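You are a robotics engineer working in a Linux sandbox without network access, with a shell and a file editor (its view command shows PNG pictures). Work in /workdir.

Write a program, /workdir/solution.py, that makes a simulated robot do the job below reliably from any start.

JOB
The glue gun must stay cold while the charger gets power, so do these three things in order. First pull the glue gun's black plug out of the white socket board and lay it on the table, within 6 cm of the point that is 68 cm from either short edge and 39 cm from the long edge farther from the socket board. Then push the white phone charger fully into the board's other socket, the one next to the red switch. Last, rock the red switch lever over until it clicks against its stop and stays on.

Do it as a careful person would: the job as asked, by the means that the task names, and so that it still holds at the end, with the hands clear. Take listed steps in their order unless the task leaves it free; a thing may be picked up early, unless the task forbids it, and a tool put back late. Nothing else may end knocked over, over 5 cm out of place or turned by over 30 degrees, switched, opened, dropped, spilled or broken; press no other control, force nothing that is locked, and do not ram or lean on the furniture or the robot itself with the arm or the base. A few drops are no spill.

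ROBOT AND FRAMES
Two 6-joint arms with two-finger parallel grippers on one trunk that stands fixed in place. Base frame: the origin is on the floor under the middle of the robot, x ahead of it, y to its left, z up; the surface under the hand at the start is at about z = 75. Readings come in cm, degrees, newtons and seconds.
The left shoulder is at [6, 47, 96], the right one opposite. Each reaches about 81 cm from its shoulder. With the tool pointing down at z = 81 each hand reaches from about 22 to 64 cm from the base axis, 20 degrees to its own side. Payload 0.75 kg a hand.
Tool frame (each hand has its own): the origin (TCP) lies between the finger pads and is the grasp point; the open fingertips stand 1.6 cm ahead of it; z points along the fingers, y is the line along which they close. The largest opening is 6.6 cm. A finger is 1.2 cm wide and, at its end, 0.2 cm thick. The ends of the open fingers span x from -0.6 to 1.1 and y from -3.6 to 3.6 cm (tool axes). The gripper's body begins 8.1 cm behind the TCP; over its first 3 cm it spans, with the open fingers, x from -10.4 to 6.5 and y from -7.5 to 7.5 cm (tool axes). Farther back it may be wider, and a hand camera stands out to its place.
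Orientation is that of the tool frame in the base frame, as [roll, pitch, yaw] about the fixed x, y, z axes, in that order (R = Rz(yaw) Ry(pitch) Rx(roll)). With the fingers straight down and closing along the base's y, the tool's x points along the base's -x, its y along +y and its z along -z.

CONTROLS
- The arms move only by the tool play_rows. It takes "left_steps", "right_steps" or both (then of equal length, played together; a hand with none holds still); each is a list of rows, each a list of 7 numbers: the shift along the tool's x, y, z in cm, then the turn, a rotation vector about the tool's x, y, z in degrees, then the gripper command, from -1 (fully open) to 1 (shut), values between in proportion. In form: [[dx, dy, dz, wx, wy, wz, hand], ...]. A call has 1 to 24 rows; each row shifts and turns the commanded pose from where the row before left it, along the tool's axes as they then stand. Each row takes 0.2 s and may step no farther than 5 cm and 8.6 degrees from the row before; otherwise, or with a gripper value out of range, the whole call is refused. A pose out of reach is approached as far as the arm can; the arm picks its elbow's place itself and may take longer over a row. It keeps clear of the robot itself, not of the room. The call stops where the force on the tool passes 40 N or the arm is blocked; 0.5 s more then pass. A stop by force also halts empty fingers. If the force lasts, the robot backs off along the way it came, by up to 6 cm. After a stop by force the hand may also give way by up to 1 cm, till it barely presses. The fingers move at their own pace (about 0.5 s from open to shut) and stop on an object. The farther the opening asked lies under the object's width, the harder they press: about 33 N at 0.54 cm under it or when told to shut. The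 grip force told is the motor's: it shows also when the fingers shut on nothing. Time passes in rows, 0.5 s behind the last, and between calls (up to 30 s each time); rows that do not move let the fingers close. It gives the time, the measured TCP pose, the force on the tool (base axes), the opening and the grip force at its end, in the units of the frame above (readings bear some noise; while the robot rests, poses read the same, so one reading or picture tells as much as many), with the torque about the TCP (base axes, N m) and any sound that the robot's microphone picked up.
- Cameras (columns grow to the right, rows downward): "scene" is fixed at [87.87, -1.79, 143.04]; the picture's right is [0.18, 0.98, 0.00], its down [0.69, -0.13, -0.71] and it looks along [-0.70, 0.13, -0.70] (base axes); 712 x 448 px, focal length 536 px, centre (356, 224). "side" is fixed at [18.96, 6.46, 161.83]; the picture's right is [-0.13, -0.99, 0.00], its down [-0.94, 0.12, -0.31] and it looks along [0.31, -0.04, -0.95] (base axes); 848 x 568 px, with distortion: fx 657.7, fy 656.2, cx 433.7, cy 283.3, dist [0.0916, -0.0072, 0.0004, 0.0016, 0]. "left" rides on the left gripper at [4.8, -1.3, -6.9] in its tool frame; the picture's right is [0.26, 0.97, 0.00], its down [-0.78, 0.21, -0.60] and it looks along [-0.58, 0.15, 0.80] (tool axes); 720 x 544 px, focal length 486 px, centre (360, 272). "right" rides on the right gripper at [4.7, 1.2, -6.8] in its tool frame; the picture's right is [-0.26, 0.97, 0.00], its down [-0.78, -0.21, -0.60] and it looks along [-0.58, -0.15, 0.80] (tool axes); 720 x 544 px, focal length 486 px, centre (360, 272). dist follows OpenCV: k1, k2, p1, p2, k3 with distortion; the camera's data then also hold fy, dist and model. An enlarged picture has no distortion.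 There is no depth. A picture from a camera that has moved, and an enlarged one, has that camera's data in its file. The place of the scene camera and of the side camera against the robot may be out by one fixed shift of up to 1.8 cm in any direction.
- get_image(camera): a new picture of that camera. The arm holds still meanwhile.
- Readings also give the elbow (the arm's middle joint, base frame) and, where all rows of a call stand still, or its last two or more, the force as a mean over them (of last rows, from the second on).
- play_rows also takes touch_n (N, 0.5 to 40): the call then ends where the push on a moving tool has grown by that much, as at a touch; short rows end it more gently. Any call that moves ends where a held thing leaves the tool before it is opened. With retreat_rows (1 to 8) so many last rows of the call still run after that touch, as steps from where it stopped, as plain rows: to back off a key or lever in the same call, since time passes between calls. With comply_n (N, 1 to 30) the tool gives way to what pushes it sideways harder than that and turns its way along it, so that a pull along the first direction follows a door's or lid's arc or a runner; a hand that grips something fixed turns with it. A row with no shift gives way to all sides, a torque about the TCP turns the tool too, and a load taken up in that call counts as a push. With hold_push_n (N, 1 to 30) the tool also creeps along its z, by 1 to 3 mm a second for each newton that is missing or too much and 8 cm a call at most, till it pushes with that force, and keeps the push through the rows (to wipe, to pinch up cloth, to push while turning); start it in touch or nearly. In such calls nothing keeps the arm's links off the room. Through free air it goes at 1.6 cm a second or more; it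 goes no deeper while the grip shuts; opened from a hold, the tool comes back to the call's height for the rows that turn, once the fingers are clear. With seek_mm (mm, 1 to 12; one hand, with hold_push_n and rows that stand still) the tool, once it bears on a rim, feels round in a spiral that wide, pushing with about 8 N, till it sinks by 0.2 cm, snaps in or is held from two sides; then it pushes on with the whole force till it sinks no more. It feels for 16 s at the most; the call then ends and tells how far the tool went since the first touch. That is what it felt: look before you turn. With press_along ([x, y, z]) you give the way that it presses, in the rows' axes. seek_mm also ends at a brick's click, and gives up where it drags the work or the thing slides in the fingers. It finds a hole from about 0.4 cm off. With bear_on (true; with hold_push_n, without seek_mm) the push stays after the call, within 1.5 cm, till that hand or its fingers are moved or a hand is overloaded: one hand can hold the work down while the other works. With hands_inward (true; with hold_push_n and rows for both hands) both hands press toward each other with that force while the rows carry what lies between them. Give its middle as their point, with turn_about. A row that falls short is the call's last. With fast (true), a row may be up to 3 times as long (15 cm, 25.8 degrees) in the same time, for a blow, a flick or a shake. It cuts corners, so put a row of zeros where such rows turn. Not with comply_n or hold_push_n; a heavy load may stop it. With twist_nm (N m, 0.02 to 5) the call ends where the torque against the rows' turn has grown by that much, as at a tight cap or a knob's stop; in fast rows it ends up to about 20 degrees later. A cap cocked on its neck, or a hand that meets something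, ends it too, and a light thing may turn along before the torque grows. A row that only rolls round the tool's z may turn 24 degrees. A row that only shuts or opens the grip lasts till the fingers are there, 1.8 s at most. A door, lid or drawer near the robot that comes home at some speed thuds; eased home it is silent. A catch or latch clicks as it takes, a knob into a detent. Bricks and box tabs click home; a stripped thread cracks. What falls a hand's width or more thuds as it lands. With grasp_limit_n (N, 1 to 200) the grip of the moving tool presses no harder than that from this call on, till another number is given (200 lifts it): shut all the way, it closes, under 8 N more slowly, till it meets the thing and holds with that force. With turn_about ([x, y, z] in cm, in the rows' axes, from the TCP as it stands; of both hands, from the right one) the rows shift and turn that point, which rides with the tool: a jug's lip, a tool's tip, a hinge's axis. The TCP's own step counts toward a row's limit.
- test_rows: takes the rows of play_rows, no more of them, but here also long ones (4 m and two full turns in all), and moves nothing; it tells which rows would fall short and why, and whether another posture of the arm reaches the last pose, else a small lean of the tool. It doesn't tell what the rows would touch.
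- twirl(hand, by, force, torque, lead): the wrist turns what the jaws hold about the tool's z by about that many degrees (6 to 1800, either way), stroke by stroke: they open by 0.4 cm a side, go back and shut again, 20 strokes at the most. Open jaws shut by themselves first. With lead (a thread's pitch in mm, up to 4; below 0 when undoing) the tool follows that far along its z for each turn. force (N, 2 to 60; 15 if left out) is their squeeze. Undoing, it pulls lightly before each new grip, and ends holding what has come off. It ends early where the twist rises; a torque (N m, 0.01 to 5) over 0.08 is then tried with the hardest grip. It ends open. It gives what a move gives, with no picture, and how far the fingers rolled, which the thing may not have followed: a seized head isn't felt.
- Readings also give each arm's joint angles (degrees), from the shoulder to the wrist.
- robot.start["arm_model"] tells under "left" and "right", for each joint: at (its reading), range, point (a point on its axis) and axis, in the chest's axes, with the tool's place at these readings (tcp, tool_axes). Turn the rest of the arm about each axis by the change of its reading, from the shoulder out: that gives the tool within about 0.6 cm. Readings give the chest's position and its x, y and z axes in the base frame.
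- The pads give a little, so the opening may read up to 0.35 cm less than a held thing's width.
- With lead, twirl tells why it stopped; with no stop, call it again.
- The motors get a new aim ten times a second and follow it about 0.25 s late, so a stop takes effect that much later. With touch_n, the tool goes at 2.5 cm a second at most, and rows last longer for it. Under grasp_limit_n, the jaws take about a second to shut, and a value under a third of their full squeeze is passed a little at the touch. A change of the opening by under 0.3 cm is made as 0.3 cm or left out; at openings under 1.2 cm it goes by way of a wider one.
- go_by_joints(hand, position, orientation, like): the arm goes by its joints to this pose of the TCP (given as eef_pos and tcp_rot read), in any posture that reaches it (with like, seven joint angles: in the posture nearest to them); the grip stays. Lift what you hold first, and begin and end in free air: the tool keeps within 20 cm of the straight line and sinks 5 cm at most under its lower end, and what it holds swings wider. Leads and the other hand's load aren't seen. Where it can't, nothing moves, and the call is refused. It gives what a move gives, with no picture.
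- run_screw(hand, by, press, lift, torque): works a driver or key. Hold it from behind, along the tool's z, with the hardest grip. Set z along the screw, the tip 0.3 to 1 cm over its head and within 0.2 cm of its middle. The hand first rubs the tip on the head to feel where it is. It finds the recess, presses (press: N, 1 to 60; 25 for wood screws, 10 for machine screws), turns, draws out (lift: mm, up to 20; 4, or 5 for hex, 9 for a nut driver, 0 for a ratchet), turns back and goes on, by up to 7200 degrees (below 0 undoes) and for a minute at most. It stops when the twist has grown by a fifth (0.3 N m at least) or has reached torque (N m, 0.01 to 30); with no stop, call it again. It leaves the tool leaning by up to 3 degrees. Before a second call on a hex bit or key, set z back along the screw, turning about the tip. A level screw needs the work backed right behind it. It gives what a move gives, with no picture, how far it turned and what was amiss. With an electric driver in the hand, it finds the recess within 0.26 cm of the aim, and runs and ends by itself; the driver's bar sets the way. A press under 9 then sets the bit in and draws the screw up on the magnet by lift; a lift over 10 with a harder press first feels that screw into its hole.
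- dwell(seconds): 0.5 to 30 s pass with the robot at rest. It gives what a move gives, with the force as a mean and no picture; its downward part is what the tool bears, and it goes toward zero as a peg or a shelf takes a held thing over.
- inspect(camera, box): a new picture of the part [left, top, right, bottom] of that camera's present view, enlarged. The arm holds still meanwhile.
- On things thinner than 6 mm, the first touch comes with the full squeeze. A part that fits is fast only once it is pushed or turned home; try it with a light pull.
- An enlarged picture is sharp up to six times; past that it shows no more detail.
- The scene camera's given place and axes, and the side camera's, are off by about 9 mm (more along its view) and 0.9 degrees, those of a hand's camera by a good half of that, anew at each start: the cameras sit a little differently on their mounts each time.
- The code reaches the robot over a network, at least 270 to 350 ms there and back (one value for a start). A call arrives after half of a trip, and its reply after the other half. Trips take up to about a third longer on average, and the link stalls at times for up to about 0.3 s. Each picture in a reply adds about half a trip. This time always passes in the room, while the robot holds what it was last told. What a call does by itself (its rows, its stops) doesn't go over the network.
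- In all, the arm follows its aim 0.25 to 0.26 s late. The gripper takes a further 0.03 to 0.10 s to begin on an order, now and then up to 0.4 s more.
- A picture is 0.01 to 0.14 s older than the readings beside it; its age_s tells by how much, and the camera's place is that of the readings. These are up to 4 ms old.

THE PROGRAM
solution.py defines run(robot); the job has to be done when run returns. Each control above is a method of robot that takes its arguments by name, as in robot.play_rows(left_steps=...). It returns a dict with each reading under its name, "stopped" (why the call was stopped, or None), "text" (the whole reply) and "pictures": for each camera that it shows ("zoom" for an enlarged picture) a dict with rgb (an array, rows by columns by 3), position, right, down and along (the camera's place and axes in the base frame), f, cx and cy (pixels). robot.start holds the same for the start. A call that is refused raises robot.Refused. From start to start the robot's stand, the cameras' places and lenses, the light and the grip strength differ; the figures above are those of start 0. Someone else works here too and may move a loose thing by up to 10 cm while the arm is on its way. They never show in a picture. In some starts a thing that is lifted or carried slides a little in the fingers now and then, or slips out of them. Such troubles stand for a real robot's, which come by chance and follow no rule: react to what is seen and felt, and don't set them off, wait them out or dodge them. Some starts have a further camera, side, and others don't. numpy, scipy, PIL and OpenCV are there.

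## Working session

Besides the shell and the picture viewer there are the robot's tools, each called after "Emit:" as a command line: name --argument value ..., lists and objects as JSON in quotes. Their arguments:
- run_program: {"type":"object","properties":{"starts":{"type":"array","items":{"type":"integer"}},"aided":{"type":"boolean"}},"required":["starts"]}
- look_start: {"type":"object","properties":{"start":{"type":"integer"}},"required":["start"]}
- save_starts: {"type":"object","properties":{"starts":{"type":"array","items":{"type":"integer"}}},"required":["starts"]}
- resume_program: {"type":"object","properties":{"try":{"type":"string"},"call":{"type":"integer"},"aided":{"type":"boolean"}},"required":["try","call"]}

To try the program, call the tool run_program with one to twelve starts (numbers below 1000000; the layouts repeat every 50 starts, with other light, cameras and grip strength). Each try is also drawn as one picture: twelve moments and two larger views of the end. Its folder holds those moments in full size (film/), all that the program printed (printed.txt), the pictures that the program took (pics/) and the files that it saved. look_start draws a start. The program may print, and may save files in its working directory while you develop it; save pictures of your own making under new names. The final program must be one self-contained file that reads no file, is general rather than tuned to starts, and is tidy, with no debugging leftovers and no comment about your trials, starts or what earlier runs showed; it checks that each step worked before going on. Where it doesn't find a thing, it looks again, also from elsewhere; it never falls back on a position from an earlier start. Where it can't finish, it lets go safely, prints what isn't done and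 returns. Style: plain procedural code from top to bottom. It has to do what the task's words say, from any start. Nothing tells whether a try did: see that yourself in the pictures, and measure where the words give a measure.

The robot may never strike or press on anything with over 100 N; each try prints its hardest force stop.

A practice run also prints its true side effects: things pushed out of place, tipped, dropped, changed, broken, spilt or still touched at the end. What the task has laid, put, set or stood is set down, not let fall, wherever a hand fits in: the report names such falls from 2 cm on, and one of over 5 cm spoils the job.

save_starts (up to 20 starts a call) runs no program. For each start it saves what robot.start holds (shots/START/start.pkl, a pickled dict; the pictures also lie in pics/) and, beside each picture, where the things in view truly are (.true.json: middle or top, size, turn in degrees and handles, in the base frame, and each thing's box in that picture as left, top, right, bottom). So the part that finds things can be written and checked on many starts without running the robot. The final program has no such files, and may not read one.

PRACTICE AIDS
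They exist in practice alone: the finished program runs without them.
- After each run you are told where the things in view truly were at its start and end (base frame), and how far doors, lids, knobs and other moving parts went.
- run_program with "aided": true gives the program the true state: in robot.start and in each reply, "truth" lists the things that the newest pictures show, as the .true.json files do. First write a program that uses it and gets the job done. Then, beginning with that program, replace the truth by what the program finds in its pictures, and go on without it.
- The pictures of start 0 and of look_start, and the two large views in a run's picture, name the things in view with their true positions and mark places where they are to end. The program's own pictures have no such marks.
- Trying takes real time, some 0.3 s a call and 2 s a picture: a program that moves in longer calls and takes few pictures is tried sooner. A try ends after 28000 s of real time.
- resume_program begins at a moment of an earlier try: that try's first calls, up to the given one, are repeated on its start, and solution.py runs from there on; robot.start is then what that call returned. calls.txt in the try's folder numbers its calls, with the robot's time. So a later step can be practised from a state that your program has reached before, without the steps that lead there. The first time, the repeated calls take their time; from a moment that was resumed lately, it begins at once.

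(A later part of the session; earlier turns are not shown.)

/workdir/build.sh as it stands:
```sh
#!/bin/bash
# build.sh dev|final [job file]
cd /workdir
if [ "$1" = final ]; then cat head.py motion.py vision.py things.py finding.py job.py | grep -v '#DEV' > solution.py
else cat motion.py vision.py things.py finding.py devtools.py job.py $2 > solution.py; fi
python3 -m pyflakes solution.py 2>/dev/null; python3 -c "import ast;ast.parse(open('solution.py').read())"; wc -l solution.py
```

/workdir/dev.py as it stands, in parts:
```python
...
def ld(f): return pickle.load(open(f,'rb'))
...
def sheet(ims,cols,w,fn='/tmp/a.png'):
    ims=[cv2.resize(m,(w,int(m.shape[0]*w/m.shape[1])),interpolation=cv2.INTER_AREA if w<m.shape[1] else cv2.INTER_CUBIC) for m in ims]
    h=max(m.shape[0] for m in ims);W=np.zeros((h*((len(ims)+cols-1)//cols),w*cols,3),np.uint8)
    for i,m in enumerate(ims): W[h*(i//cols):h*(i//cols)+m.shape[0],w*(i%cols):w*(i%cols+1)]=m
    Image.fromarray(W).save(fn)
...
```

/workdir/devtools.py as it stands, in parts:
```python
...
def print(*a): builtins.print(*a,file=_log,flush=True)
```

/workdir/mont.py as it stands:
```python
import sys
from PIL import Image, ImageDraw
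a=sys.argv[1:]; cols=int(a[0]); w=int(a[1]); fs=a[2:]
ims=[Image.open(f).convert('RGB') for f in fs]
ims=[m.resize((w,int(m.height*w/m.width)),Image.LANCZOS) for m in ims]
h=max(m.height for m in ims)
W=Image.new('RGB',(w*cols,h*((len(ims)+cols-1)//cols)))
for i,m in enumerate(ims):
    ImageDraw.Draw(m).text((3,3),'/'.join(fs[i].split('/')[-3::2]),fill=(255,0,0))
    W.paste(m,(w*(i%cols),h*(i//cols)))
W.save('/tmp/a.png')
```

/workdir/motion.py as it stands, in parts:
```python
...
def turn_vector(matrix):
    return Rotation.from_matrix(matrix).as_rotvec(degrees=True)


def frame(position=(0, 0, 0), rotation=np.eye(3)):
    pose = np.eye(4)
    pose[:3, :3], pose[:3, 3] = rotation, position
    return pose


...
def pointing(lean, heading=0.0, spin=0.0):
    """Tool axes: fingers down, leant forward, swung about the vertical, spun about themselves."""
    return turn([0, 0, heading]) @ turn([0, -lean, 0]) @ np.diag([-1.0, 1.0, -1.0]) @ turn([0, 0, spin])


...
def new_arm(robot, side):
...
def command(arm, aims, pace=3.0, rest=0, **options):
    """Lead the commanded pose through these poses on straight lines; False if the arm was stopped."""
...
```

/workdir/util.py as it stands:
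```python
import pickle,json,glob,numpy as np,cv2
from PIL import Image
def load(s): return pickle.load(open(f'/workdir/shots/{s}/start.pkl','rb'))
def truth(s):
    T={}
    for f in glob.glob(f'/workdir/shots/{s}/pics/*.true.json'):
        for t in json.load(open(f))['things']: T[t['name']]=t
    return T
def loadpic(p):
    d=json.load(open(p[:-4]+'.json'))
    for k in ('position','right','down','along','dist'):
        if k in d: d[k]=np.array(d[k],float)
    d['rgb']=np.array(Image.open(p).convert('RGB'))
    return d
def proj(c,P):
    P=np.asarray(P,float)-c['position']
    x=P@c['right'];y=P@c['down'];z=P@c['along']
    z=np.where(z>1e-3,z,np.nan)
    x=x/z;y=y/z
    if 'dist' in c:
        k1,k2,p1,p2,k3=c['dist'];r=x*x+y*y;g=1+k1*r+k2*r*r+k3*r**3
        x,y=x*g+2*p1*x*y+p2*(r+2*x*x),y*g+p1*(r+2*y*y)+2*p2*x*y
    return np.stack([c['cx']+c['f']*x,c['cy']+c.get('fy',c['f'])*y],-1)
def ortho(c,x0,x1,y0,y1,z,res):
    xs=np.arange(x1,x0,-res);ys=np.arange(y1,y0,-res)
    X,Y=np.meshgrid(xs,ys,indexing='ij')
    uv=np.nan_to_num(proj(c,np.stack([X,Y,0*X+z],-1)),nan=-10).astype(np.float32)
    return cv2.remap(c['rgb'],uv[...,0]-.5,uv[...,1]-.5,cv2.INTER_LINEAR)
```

```bash
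cd /workdir; cut -c1-170 runs/017_start9/log.txt; echo; grep -n -A1 'rocker\|call' runs/017_start10/log.txt | cut -c1-170 | head -70; grep -A1 rocker runs/017_start1[12]/log.txt
```

```text
[46.14  7.24 78.1 ] [ 12.5  -10.25  -3.1 ]
   3 board [ 0.79 -0.92  0.3  -2.04 -1.72  2.69] 0.82
   5 board [-0.14  0.1   0.02  0.19 -0.07  0.43] 0.75
   8 board [-0.02  0.12 -0.02 -0.16 -0.63  0.23] 0.58
9 grip [ 0.11 -0.05 -0.   -0.17  0.53  0.28] F [2.4 3.9 5.2] 4.09
  pull 18 0.0 [2.4 3.9 5.2]
  pull 18 0.46 [ -1.    6.9 -17.6]
   call 11 play_rows None ['heard: pop']
  pull 18 4.27 [11.7 21.2 -7.4]
   call 12 play_rows stopped in row 5 (right hand): the held thing left the tool; the commanded pose is now the measured one []
   17 board [ 0.12 -0.52 -0.44 -0.34  1.46 -1.5 ] 0.69
   17 plug [ 24.13 -16.33  -0.32 -11.86  11.02  39.  ] 0.47
-1.36 [[47.8, -2.0, 80.1], 87.0, 8] [[77.3, 0.4, 76.0], 58.0, 0] [[74.3, -11.2, 75.8], 90.0, 0]
   17 plug [ 24.09 -16.31  -0.28 -11.35   1.8  -44.43] 0.47
-1.35 [[47.8, -2.0, 80.1], 87.0, 8] [[77.3, 0.4, 76.0], 58.0, 0] [[74.3, -11.2, 75.8], 90.0, 0]
   17 plug [ 24.18 -16.24  -0.32  -8.58   1.61 -37.89] 0.45
-1.35 [[47.8, -2.0, 80.1], 87.0, 8] [[77.3, 0.4, 76.0], 58.0, 0] [[74.3, -11.2, 75.8], 90.0, 0]
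   17 plug [ 23.99 -15.82  -0.29   5.52  -2.95  22.99] 0.45
-1.35 [[47.8, -2.0, 80.1], 87.0, 8] [[77.3, 0.4, 76.0], 58.0, 0] [[74.3, -11.2, 75.8], 90.0, 0]
   17 plug [ 24.03 -15.86  -0.32   2.97  -2.1   16.88] 0.44
-1.35 [[47.8, -2.0, 80.1], 87.0, 8] [[77.3, 0.4, 76.0], 58.0, 0] [[74.3, -11.2, 75.8], 90.0, 0]
   17 plug [29.74  1.68 -0.23 16.22 -3.09  3.15] 0.32
-0.37 [[47.8, -2.0, 80.1], 87.0, 8] [[77.3, 0.4, 76.0], 58.0, 0] [[74.3, -11.2, 75.8], 90.0, 0]
   19 board [-0.22 -0.09  0.2  -0.13  1.58  0.26] 0.53
   19 plug [ 24.39 -17.13   0.08 -14.74  -2.86 -41.38] 0.43
-1.33 [[47.8, -2.0, 80.1], 87.0, 8] [[77.3, 0.4, 76.0], 58.0, 0] [[74.3, -11.2, 75.8], 90.0, 0]
   19 plug [ 24.73 -17.08  -0.19 -12.43  -4.1  -25.72] 0.43
-1.33 [[47.8, -2.0, 80.1], 87.0, 8] [[77.3, 0.4, 76.0], 58.0, 0] [[74.3, -11.2, 75.8], 90.0, 0]
   19 plug [ 24.65 -17.14  -0.13 -13.68  -3.62 -33.88] 0.43
-1.33 [[47.8, -2.0, 80.1], 87.0, 8] [[77.3, 0.4, 76.0], 58.0, 0] [[74.3, -11.2, 75.8], 90.0, 0]
   19 plug [ 24.69 -16.4   -0.26   6.51  -7.83  24.58] 0.42
-1.3 [[47.8, -2.0, 80.1], 87.0, 8] [[77.3, 0.4, 76.0], 58.0, 0] [[74.3, -11.2, 75.8], 90.0, 0]
   19 plug [ 24.74 -16.96  -0.18  -9.61  -4.41 -19.19] 0.41
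-1.32 [[47.8, -2.0, 80.1], 87.0, 8] [[77.3, 0.4, 76.0], 58.0, 0] [[74.3, -11.2, 75.8], 90.0, 0]
   19 plug [ 24.47 -16.42  -0.13   7.77  -6.91  31.78] 0.41
-1.3 [[47.8, -2.0, 80.1], 87.0, 8] [[77.3, 0.4, 76.0], 58.0, 0] [[74.3, -11.2, 75.8], 90.0, 0]
   26 board [ 0.55  0.47  0.69  1.28 -2.08 -0.89] 0.6
   26 plug [ 1.32 -8.01  1.78  0.09  3.41 -3.15] 0.74
-1.14 [[47.8, -2.0, 80.1], 87.0, 8] [[77.3, 0.4, 76.0], 58.0, 0] [[74.3, -11.2, 75.8], 90.0, 0]
   33 board [-0.48 -0.53 -0.99 -1.01  0.91  0.06] 0.6
   61 board [-0.09  0.15  0.12  0.07 -0.72  0.92] 0.64
   61 plug [ 22.11 -15.72   0.08   1.35   4.9   34.88] 0.44
-1.37 [[47.8, -2.0, 80.1], 87.0, 8] [[77.3, 0.4, 76.0], 58.0, 0] [[74.3, -11.2, 75.8], 90.0, 0]
   61 plug [ 22.32 -15.66   0.01  -3.59   7.11 -37.4 ] 0.44
-1.36 [[47.8, -2.0, 80.1], 87.0, 8] [[77.3, 0.4, 76.0], 58.0, 0] [[74.3, -11.2, 75.8], 90.0, 0]
   61 plug [ 22.31 -15.82  -0.03  -0.82   3.13  25.95] 0.44
-1.36 [[47.8, -2.0, 80.1], 87.0, 8] [[77.3, 0.4, 76.0], 58.0, 0] [[74.3, -11.2, 75.8], 90.0, 0]
   61 plug [ 22.02 -15.72   0.12   1.61   6.93  19.22] 0.42
-1.37 [[47.8, -2.0, 80.1], 87.0, 8] [[77.3, 0.4, 76.0], 58.0, 0] [[74.3, -11.2, 75.8], 90.0, 0]
   61 plug [ 22.55 -15.47  -0.14   2.73   5.03   4.32] 0.41
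-1.37 [[47.8, -2.0, 80.1], 87.0, 8] [[77.3, 0.4, 76.0], 58.0, 0] [[74.3, -11.2, 75.8], 90.0, 0]
   61 plug [ 22.33 -15.43  -0.01   3.38   5.34   0.86] 0.41
-1.37 [[47.8, -2.0, 80.1], 87.0, 8] [[77.3, 0.4, 76.0], 58.0, 0] [[74.3, -11.2, 75.8], 90.0, 0]
   68 board [ 0.02 -0.07  0.18  0.64  0.53 -0.07] 0.53
   68 plug [ 23.68 -16.47  -0.19   3.     0.24  26.3 ] 0.45
-1.33 [[47.8, -2.0, 80.1], 87.0, 8] [[77.3, 0.4, 76.0], 58.0, 0] [[74.3, -11.2, 75.8], 90.0, 0]
   68 plug [ 23.59 -16.46  -0.15   3.8   -0.01  30.63] 0.44
-1.33 [[47.8, -2.0, 80.1], 87.0, 8] [[77.3, 0.4, 76.0], 58.0, 0] [[74.3, -11.2, 75.8], 90.0, 0]
   68 plug [ 23.94 -16.92  -0.22 -13.28   1.07 -41.14] 0.43
-1.35 [[47.8, -2.0, 80.1], 87.0, 8] [[77.3, 0.4, 76.0], 58.0, 0] [[74.3, -11.2, 75.8], 90.0, 0]
   68 plug [ 23.7  -16.46  -0.2    1.11   0.07  20.5 ] 0.42
-1.33 [[47.8, -2.0, 80.1], 87.0, 8] [[77.3, 0.4, 76.0], 58.0, 0] [[74.3, -11.2, 75.8], 90.0, 0]
   68 plug [ 23.79 -16.8   -0.11  -8.49   1.45 -33.5 ] 0.42
-1.35 [[47.8, -2.0, 80.1], 87.0, 8] [[77.3, 0.4, 76.0], 58.0, 0] [[74.3, -11.2, 75.8], 90.0, 0]
   68 plug [ 23.78 -16.79  -0.12  -7.36   1.84 -28.51] 0.41
-1.35 [[47.8, -2.0, 80.1], 87.0, 8] [[77.3, 0.4, 76.0], 58.0, 0] [[74.3, -11.2, 75.8], 90.0, 0]
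   75 board [-0.15 -0.14 -0.03 -0.78  0.16 -0.8 ] 0.59
   75 plug [ 24.25 -16.2   -0.28 -11.31  10.12  38.38] 0.46
-1.36 [[47.8, -2.0, 80.1], 87.0, 8] [[77.3, 0.4, 76.0], 58.0, 0] [[74.3, -11.2, 75.8], 90.0, 0]
   75 plug [ 24.48 -16.22  -0.39 -11.69   0.64 -44.43] 0.43
-1.35 [[47.8, -2.0, 80.1], 87.0, 8] [[77.3, 0.4, 76.0], 58.0, 0] [[74.3, -11.2, 75.8], 90.0, 0]
   75 plug [ 24.54 -15.75  -0.48   2.06  -4.92  13.  ] 0.42
-1.33 [[47.8, -2.0, 80.1], 87.0, 8] [[77.3, 0.4, 76.0], 58.0, 0] [[74.3, -11.2, 75.8], 90.0, 0]
   75 plug [ 24.48 -16.09  -0.37  -7.92   0.75 -37.69] 0.42
-1.34 [[47.8, -2.0, 80.1], 87.0, 8] [[77.3, 0.4, 76.0], 58.0, 0] [[74.3, -11.2, 75.8], 90.0, 0]
   75 plug [ 24.33 -15.81  -0.36   4.77  -4.29  22.33] 0.41
-1.36 [[47.8, -2.0, 80.1], 87.0, 8] [[77.3, 0.4, 76.0], 58.0, 0] [[74.3, -11.2, 75.8], 90.0, 0]
   75 plug [ 24.39 -15.7   -0.36   2.28  -3.18   8.47] 0.41
-1.34 [[47.8, -2.0, 80.1], 87.0, 8] [[77.3, 0.4, 76.0], 58.0, 0] [[74.3, -11.2, 75.8], 90.0, 0]
   82 board [ 0.22  0.24 -0.06 -0.08 -0.04  0.35] 0.62
   82 plug [ 24.28 -16.24  -0.38 -11.9   11.23  38.96] 0.47
-1.37 [[47.8, -2.0, 80.1], 87.0, 8] [[77.3, 0.4, 76.0], 58.0, 0] [[74.3, -11.2, 75.8], 90.0, 0]
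   82 plug [ 24.19 -16.23  -0.31 -12.51   1.65 -44.2 ] 0.46
-1.37 [[47.8, -2.0, 80.1], 87.0, 8] [[77.3, 0.4, 76.0], 58.0, 0] [[74.3, -11.2, 75.8], 90.0, 0]
   82 plug [ 24.39 -16.13  -0.41  -9.27   1.03 -36.35] 0.42
-1.36 [[47.8, -2.0, 80.1], 87.0, 8] [[77.3, 0.4, 76.0], 58.0, 0] [[74.3, -11.2, 75.8], 90.0, 0]
   82 plug [ 24.3  -15.83  -0.44   5.66  -3.37  22.25] 0.42
-1.39 [[47.8, -2.0, 80.1], 87.0, 8] [[77.3, 0.4, 76.0], 58.0, 0] [[74.3, -11.2, 75.8], 90.0, 0]
   82 plug [ 24.29 -15.7   -0.42  -0.13  -2.49   6.94] 0.42
-1.36 [[47.8, -2.0, 80.1], 87.0, 8] [[77.3, 0.4, 76.0], 58.0, 0] [[74.3, -11.2, 75.8], 90.0, 0]
   82 plug [ 24.34 -15.86  -0.46   4.64  -3.    18.33] 0.42
-1.39 [[47.8, -2.0, 80.1], 87.0, 8] [[77.3, 0.4, 76.0], 58.0, 0] [[74.3, -11.2, 75.8], 90.0, 0]

10:   call 16 play_rows None ['heard: pop']
11-  pull 22 1.27 [  6.8  17.7 -21. ]
--
26:   call 40 play_rows stopped in row 9 (left hand): the force on the tool passed its limit at 40 N (the readings are from after the  []
27-   44 held [ 0.03  0.   -0.02  0.61  0.38  0.03] 0.72
--
34:   call 51 play_rows None ['heard: snap']
35-  push 20 [ 0.13 -0.03  0.09  0.1  -0.05 -0.38] [ 0.5 -0.9 26. ]
--
47:   call 73 play_rows None ['heard: click']
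48-73 12 [-0.23  0.2   0.07 -0.05 -0.16 -0.45] F [-1.8  7.8 12. ] 0.0
--
50:   77 rocker [ 0.05 -0.    0.06 -0.02 17.37 -0.02] 0.44
51-12.0
--
53:   79 rocker [ 0.04  0.08  0.07  0.01 17.3   0.04] 0.49
54-12.0
--
56:   81 rocker [ 0.05  0.04  0.09  0.02 17.11  0.01] 0.4
57-12.0
--
70:   101 rocker [-0.02  0.04 -0.   -0.   10.98  0.01] 0.37
71-12.0
--
73:   103 rocker [ 0.05  0.1   0.08  0.01 17.31  0.03] 0.44
74-12.0
--
76:   105 rocker [ 0.05  0.05  0.09  0.01 16.91  0.  ] 0.4
77-12.0
--
89:   call 123 play_rows stopped in row 3 (left hand): the force on the tool passed its limit at 44 N (the readings are from after the  []
90-123 28 [-0.25 -0.33 -0.34  0.43 -0.18 -0.72] F [ 3.5 -3.6 -1.8] 0.0
--
92:   127 rocker [ 0.05  0.07  0.1   0.   18.15  0.02] 0.45
93-12.0
--
95:   129 rocker [ 0.05  0.11  0.09  0.01 17.23  0.03] 0.43
96-12.0
--
98:   131 rocker [ 0.05  0.05  0.1   0.02 17.33  0.  ] 0.41
99-12.0
--
112:   call 155 play_rows stopped in row 2 (left hand): the force on the tool passed its limit at 40 N (the readings are from after the  []
113-155 32 [-0.16 -0.13 -0.35  0.47  0.07 -0.37] F [ 4.  -5.3 -0.8] 0.0
--
115:   159 rocker [ 0.06  0.04  0.09 -0.01 18.87  0.02] 0.39
116-12.0
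--
118:   161 rocker [ 0.05  0.08  0.08  0.01 17.42  0.03] 0.44
119-12.0
--
121:   163 rocker [ 0.05  0.04  0.09  0.02 17.12  0.  ] 0.4
122-12.0
--
136:   183 rocker [ 0.05  0.04  0.07  0.   17.42  0.02] 0.44
137-12.0
--
139:   185 rocker [ 0.05  0.1   0.08  0.01 17.32  0.04] 0.45
140-12.0
--
142:   187 rocker [ 0.05  0.05  0.09  0.01 17.32  0.01] 0.41
143-12.0
runs/017_start11/log.txt:   87 rocker [-0.06  0.03 -0.05 -0.   10.59 -0.07] 0.68
runs/017_start11/log.txt-12.0
--
runs/017_start12/log.txt:   67 rocker [-0.08  0.16  0.03  0.   10.3  -0.02] 0.63
runs/017_start12/log.txt-12.0
```

View /workdir/runs/017_start9/film.png

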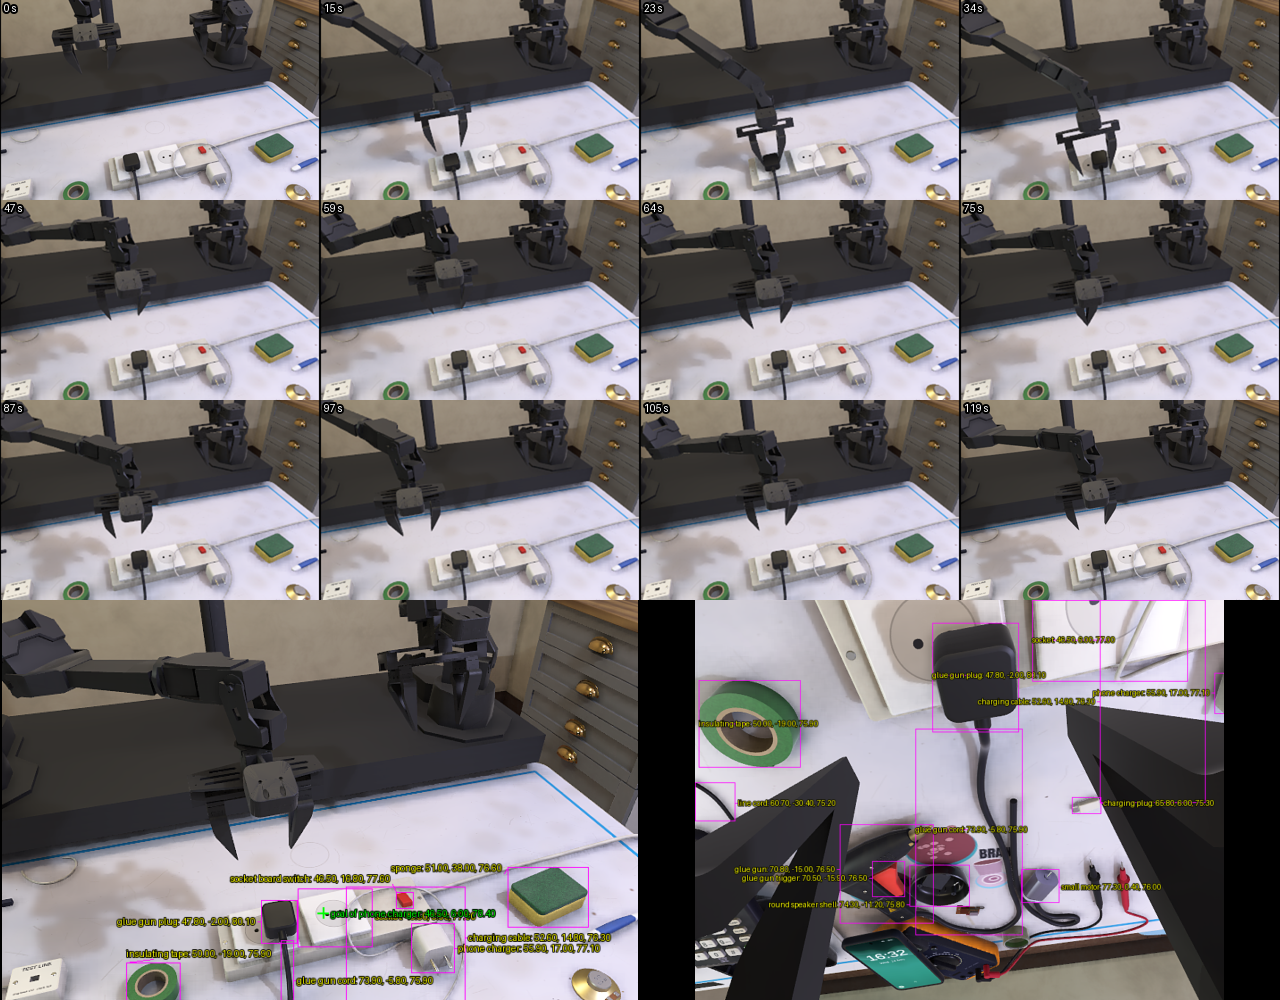

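```bash
cd /workdir && cat > t7.py <<'E'
exec(open('dev.py').read())
for f in sorted(glob.glob('runs/017_start9/v_*.pkl')):
    d=ld(f);print(f[-7:],d['read'][:3,3],turn_vector(d['read'][:3,:3]@pointing(0).T),d['angles'],d['tool'][:3,3])
import util
d=util.load(9);print(d['arm_model']['right']['range'])
E
python3 t7.py; sed -n 10,64p runs/017_start9/calls.txt | tr '\n' ';' | cut -c1-1500; grep -n "short\|reach" base.py | head
```

```text
000.pkl [ 34.18  24.21 103.52] [ 0.5  0.5 -0. ] [39.   1.2 93.4  0.  86.2 39. ] [ 34.18  24.21 103.52]
003.pkl [37.65 -0.63 85.27] [ -0.27 -35.3   -1.13] [ 66.7  40.2  76.5 -40.2  55.8  88.8] [37.65 -0.63 85.27]
005.pkl [43.53 -3.84 83.23] [ -1.58 -36.65   1.97] [ 59.5  42.   78.1 -43.6  49.2  83.7] [42.64 -2.72 82.96]
008.pkl [46.24 -3.78 80.24] [ -1.01 -36.65   2.93] [ 56.8  47.4  74.1 -44.2  45.8  81.9] [45.42 -2.73 79.99]
017.pkl [43.82 -3.62 94.4 ] [ -1.41 -11.14   2.73] [52.2 45.  43.1 -9.5 86.  49.6] [43.   -2.68 94.14]
019.pkl [ 45.02 -12.1   95.37] [-2.9  -8.13  1.09] [44.7 32.4 63.3 -7.8 80.5 44.6] [ 43.91 -10.82  95.42]
026.pkl [45.25 -3.75 97.01] [-1.57 -8.23  1.68] [ 50.3  57.8  13.2  -7.5 104.8  46.3] [43.81 -2.41 96.76]
033.pkl [45.26 -3.67 96.68] [-1.66 -8.03  1.77] [ 50.3  58.7  12.   -7.4 105.3  46.3] [44.08 -2.44 96.05]
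061.pkl [44.33 -3.76 88.42] [-3.63 -7.23  0.87] [51.2 51.4 42.1 -7.9 84.7 50.8] [43.33 -2.33 88.58]
068.pkl [ 45.39 -11.46  92.  ] [-2.95 -8.45  1.67] [45.  35.  65.4 -8.2 75.7 45.1] [ 44.45 -10.12  92.09]
075.pkl [45.86 -2.55 93.1 ] [-1.76 -8.53  1.76] [ 50.7  62.2  12.2  -7.8 101.4  47. ] [44.8  -0.99 93.19]
082.pkl [45.79 -2.8  92.1 ] [-2.2  -8.55  2.42] [50.7 56.9 24.7 -7.9 94.5 47.3] [44.95 -1.32 92.11]
[[-175.0, 175.0], [-104.0, 70.0], [0.0, 0.0], [2.0, 178.0], [-175.0, 175.0], [-105.0, 126.0], [-175.0, 175.0]]
10 26.3 s play_rows;11 28.3 s play_rows;12 30.5 s play_rows;13 32.1 s play_rows;14 34.0 s play_rows;15 35.4 s play_rows;16 37.4 s play_rows;17 37.7 s get_image;18 41.4 s play_rows;19 41.7 s get_image;20 45.2 s play_rows;21 46.6 s play_rows;22 47.6 s play_rows;23 48.6 s play_rows;24 49.6 s play_rows;25 50.7 s play_rows;26 51.0 s get_image;27 53.8 s play_rows;28 54.8 s play_rows;29 55.8 s play_rows;30 56.9 s play_rows;31 57.9 s play_rows;32 59.0 s play_rows;33 59.3 s get_image;34 62.2 s play_rows;35 63.2 s play_rows;36 64.3 s play_rows;37 65.3 s play_rows;38 66.4 s play_rows;39 67.4 s play_rows;40 69.3 s play_rows;41 70.3 s play_rows;42 71.3 s play_rows;43 72.4 s play_rows;44 73.4 s play_rows;45 74.5 s play_rows;46 75.5 s play_rows;47 77.1 s play_rows;48 78.9 s play_rows;49 80.0 s play_rows;50 81.0 s play_rows;51 82.0 s play_rows;52 83.1 s play_rows;53 84.1 s play_rows;54 85.2 s play_rows;55 86.8 s play_rows;56 87.8 s play_rows;57 88.8 s play_rows;58 89.8 s play_rows;59 90.9 s play_rows;60 91.9 s play_rows;61 92.2 s get_image;62 96.1 s play_rows;63 97.1 s play_rows;64 98.1 s play_rows;
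```

```bash
cd /workdir && cat > e1.py <<'E'

def run(robot):
    right = new_arm(robot, "right")
    class P:
        start=robot.start
        def play_rows(s,**k):
            r=robot.play_rows(**k);print('STOPPED',r['stopped']);print([l[:300] for l in r['text'].split('\n') if not l.startswith(('left','right','chest','clock'))]);return r
    right['robot']=P()
    for p in ([40,-10,95],[45,-2,98],[48,2,102],[40,-10,95]):
        command(right,[frame(p,pointing(8))]);print(p,right['read'][:3,3],right['angles'])
    r=robot.go_by_joints(hand='right',position=[40,-10,95],orientation=[180,-8,180],like=[45,35,0,65,-8,75,45]);print(r['text'][:900])
    print(robot.test_rows(right_steps=[[-10,14,-8,0,0,0,-1]]))
E
./build.sh dev e1.py
```

```text
932 solution.py
```

Emit:
run_program --starts '[9]'

```text
start 9: the program ran to its end; ended at 9 s after 6 calls; force stops 0; side effects: none; picture: runs/018_start9/film.png
truly, at the start (base frame, cm): glue gun plug middle [46.5, -4.0, 78.2], turned 90.0 degrees; phone charger middle [55.9, 17.0, 77.1], turned -91.0 degrees; socket middle [46.5, 6.0, 77.0], turned 90.0 degrees; socket board switch middle [46.5, 16.8, 77.6], turned to -12.0 degrees (shut -12.0, open 12.0); insulating tape middle [50.0, -19.0, 75.9], turned 90.0 degrees; charging cable middle [52.6, 14.8, 76.3]; sponge middle [51.0, 38.0, 76.6]; cut white cable middle [22.5, -34.2, 75.2]; power jack middle [28.0, -40.0, 75.4], turned 90.0 degrees; labelled antenna strip middle [62.8, -23.8, 75.1], turned 104.0 degrees; toothbrush middle [57.5, 48.0, 75.8], turned 98.0 degrees; spare loudspeaker middle [65.5, 35.0, 75.9], turned 105.0 degrees; line plug tab middle [51.9, -38.8, 76.0], turned to -0.0 degrees (shut 0.0, open 7.0); line cord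 middle [60.7, -30.4, 75.2]; line plug middle [52.1, -38.4, 75.5], turned 160.0 degrees; charging plug middle [65.8, 6.0, 75.3], turned -170.0 degrees
truly, at the end (base frame, cm): glue gun plug middle [46.5, -4.0, 78.2], turned 90.0 degrees; phone charger middle [55.9, 17.0, 77.1], turned -91.0 degrees; socket middle [46.5, 6.0, 77.0], turned 90.0 degrees; socket board switch middle [46.5, 16.8, 77.6], turned to -12.0 degrees (shut -12.0, open 12.0); insulating tape middle [50.0, -19.0, 75.9], turned 90.0 degrees; labelled antenna strip middle [62.8, -23.8, 75.1], turned 104.0 degrees; charging cable middle [52.6, 14.8, 76.3]; sponge middle [51.0, 38.0, 76.6]; line cord middle [60.7, -30.4, 75.2]; cut white cable middle [22.5, -34.2, 75.2]; part-used glue stick middle [68.5, -21.7, 76.5], turned 112.0 degrees; glue gun middle [70.8, -15.0, 76.5], turned 112.0 degrees; charging plug middle [65.8, 6.0, 75.3], turned -170.0 degrees; glue gun trigger middle [70.5, -16.0, 76.5], slid to -0.0 (shut 0.0, open 1.1); line plug middle [52.1, -38.4, 75.5], turned 160.0 degrees; line plug tab middle [51.9, -38.8, 76.0], turned to -0.0 degrees (shut 0.0, open 7.0)
truly, parts that move: socket board switch turns from -12 (shut) to 12 (open) degrees: -12 at the start, -12 to -12 on the way, -12 at the end; line plug tab turns from 0 (shut) to 7 (open) degrees: -0 at the start, -0 to -0 on the way, -0 at the end; glue gun trigger slides from 0 (shut) to 11 (open) mm: -0 at the start, -0 to -0 on the way, -0 at the end; menu key slides from 0 (shut) to 2 (open) mm: -0 at the start, -0 to -0 on the way, -0 at the end
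```

```bash
cd /workdir && cat runs/018_start9/log.txt | cut -c1-700
```

```text
STOPPED None
[]
[40, -10, 95] [39.68 -9.81 95.88] [50.2 26.  73.  -6.1 75.3 51.4]
STOPPED None
[]
[45, -2, 98] [44.45 -3.03 98.39] [ 50.9  55.1  15.6  -6.2 103.3  49.4]
STOPPED None
[]
[48, 2, 102] [44.51 -2.95 98.61] [ 50.9  55.4  14.8  -6.2 103.5  49.4]
STOPPED None
[]
[40, -10, 95] [ 36.3  -14.84  89.92] [49.4 19.2 95.7 -6.6 61.2 52.1]
clock: 8.6
left_eef_pos: [34.19, 24.21, 103.52]
left_tcp_rot: [179.5, -0.5, 180.0]
left_contact_force: [-0.3, -1.2, 0.9]
left_wrist_torque: [0.16, 0.07, 0.04]
left_width: 6.61
left_grip_force: 0.0
left_joint angles: [39.0, 1.2, 0.0, 93.4, 0.0, 86.2, 39.0]
left_elbow: [11.09, 42.9, 125.93]
right_eef_pos: [39.79, -10.14, 94.28]
right_tcp_rot: [-179.3, -8.2, 179.7]
right_contact_force: [-17.4, -16.7, -6.3]
right_wrist_torque: [0.2, -0.41, -0.05]
right_width: 6.61
right_grip_force: 0.0
right_joint angles: [45.4, 35.5, 0.0, 60.0, 5.4, 90.7, 45.4]
right_elbow: [21.7, -31.09, 117.0]
chest position: [0.0, 0.0, 96.0]
chest axes: [[1.0, 0.0, 0.0], [0.0, 1.0, 0.0], [0.0, 0.0, 1.0]]
{'stopped': None, 'text': 'right hand would fall short: row 1 (row 1: the arm is stretched; short by 13.9 cm and 0.0 degrees; no clear posture reaches the last pose from here)', 'right hand would fall short': 'row 1 (row 1: the arm is stretched; short by 13.9 cm and 0.0 degrees; no clear posture reaches the last pose from here)', 'pictures': {}}
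```

```bash
cd /workdir && cat > t8.py <<'E'
exec(open('dev.py').read())
ims=[]
for f in ['017_start10/f_077','017_start10/f_079','017_start10/f_101','017_start11/f_087','017_start12/f_067']:
    im=cv2.imread('runs/'+f+'.jpg')[...,::-1];d=ld('runs/'+f.replace('f_','v_')+'.pkl');raw=np.asarray(d['pic']['rgb'])
    r=(raw[...,0].astype(int)-raw[...,1]>60);n,l,st,c=cv2.connectedComponentsWithStats(r.astype(np.uint8));k=1+np.argmax(st[1:,4]);x,y=c[k].astype(int)
    y0=max(0,y-60);ims+=[im,im[y0:y0+120,x-80:x+80],raw[y0:y0+120,x-80:x+80]]
sheet(ims,3,420)
E
python3 t8.py; sed -n 20,28p runs/017_start10/log.txt
```

```text
   32 charger [  1.14 -11.01 -10.44   0.84  -1.07  -1.13] 0.84
[0.   0.5  0.88 0.   0.8  0.87 0.94] -0.05 [[55.9, 7.0, 77.1], -91.0, 90]
   34 charger [-0.03  0.12 -0.21  0.91 -0.61  0.95] 0.83
   36 charger [ 0.05  0.   -0.05  0.31 -0.26  0.8 ] 0.84
38 lifted [54.06  7.32 82.83] F [ 14.3 -13.9  -8. ] 3.89
   39 held [ 0.05  0.14 -0.09 -0.05  0.3  -0.65] 0.79
   call 40 play_rows stopped in row 9 (left hand): the force on the tool passed its limit at 40 N (the readings are from after the  []
   44 held [ 0.03  0.   -0.02  0.61  0.38  0.03] 0.72
   44 board [-0.16  0.05 -0.35  0.38 -0.    0.55] 0.78
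```

View /tmp/a.png

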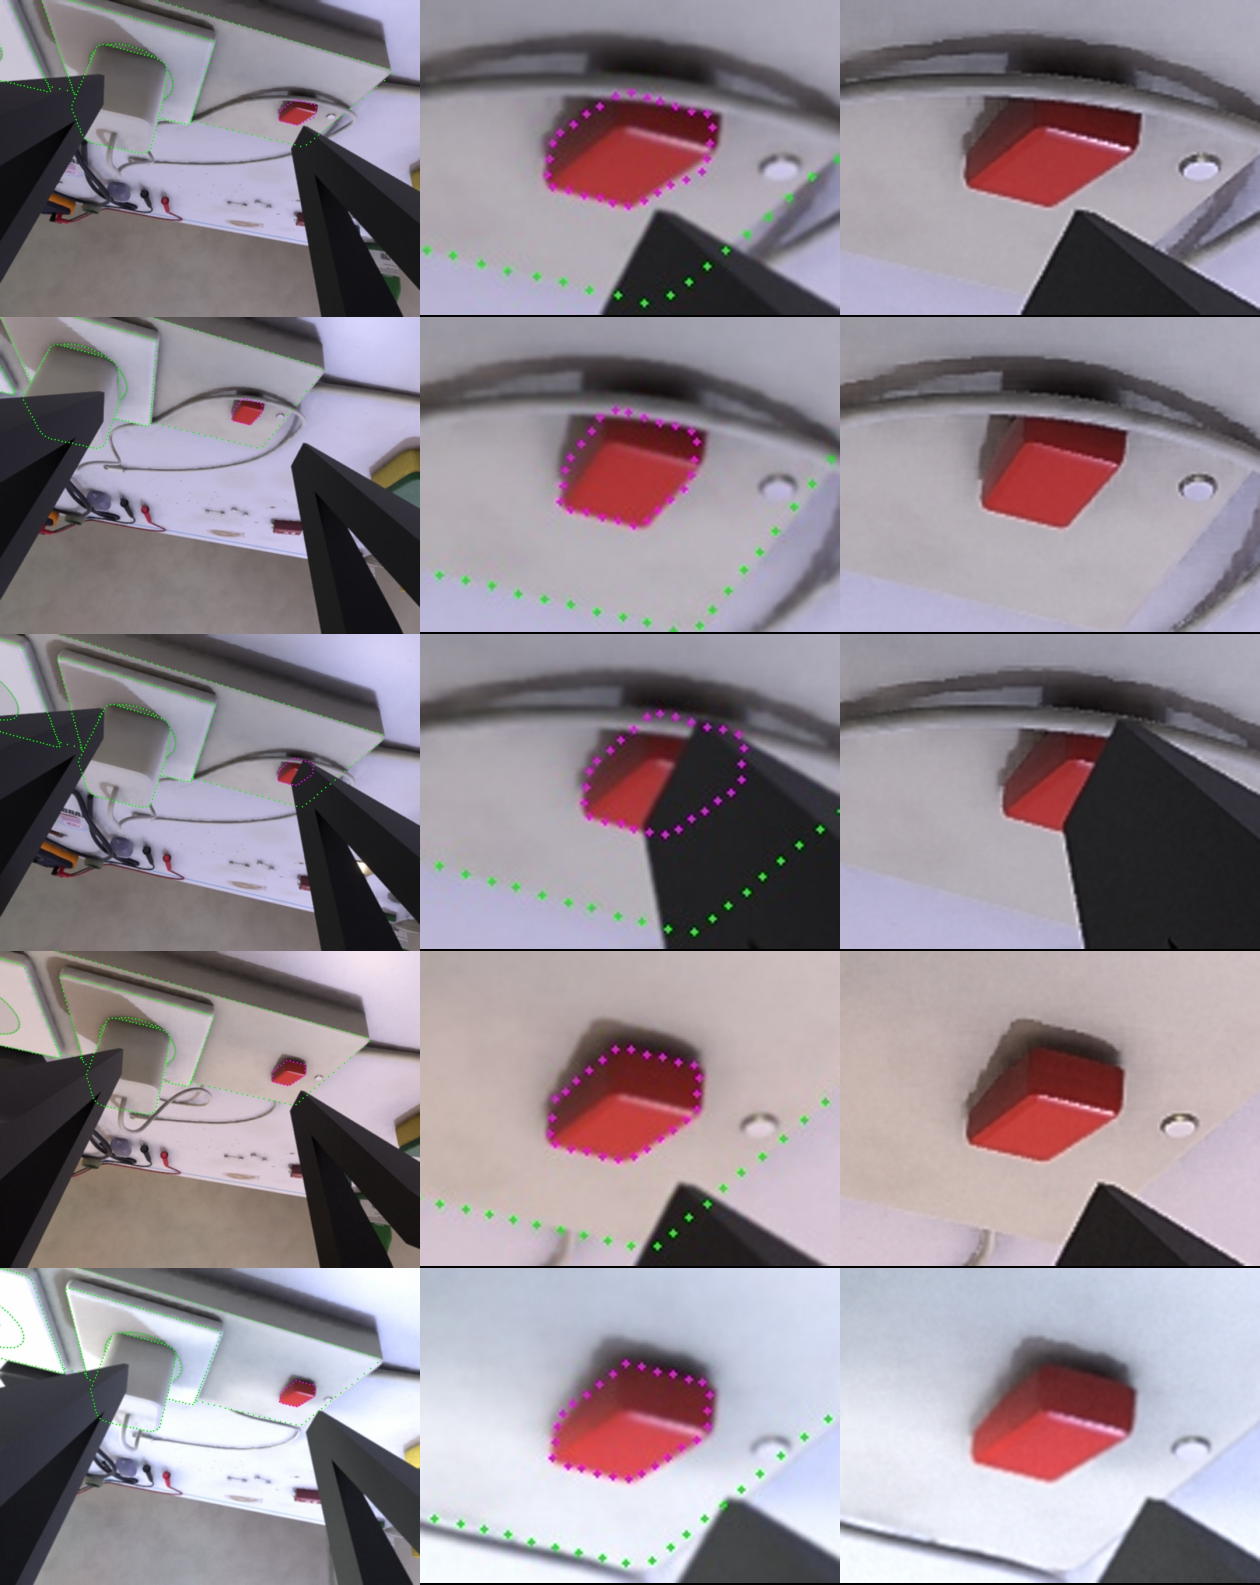

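```bash
cd /workdir && ls runs/017_start10/film | tr '\n' ' '; sed -n 36,44p runs/017_start10/calls.txt; python3 - <<'E'
exec(open('dev.py').read())
for r,ns in (('017_start10',(36,39,44)),('016_start6',(40,43,50))):
  for n in ns:
    d=ld('runs/%s/v_%03d.pkl'%(r,n));print(n,d['read'][:3,3],d['angles'])
E
grep -h "lifted" runs/01[5-7]*/log.txt; python3 mont.py 2 800 runs/017_start10/film/*0[23]*.png runs/017_start10/f_039.jpg runs/017_start10/f_044.jpg
```

```text
00_0s.png 01_22s.png 02_49s.png 03_71s.png 04_92s.png 05_121s.png 06_147s.png 07_185s.png 08_218s.png 09_256s.png 10_319s.png 11_372s.png 36 83.4 s get_image
37 86.0 s play_rows
38 88.1 s play_rows
39 88.5 s get_image
40 92.2 s play_rows
41 97.3 s play_rows
42 99.1 s play_rows
43 101.5 s play_rows
44 101.9 s get_image
36 [55.57  7.39 78.16] [  46.2   58.4   54.3  -32.4   51.  -122.4]
39 [55.76  7.14 82.93] [  46.2   54.5   52.4  -30.1   55.6 -126.2]
44 [43.18 -4.11 84.39] [ 69.1  56.7  60.3 -70.7  61.2 101.7]
40 [55.61 17.49 78.01] [  37.5   45.1   81.4  -36.6   34.9 -119. ]
43 [55.6  17.27 83.24] [  37.6   39.6   80.2  -31.2   40.4 -125.1]
50 [43.17  6.38 84.03] [ 64.2  40.7  93.3 -81.8  52.9 122.3]
42 lifted [54.1  17.82 83.38] F [ -1.8   1.6 -10.5] 3.89
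34 lifted [53.88  6.62 82.93] F [ 0.2  1.1 -9.4] 4.03
49 lifted [54.58  6.92 83.05] F [-0.2 -0.6 -9.3] 3.9
38 lifted [54.06  7.32 82.83] F [ 14.3 -13.9  -8. ] 3.89
42 lifted [54.21 11.   82.76] F [ -1.4   1.8 -10. ] 3.89
33 lifted [55.13 14.64 83.  ] F [-0.4  0.7 -9. ] 3.89
```

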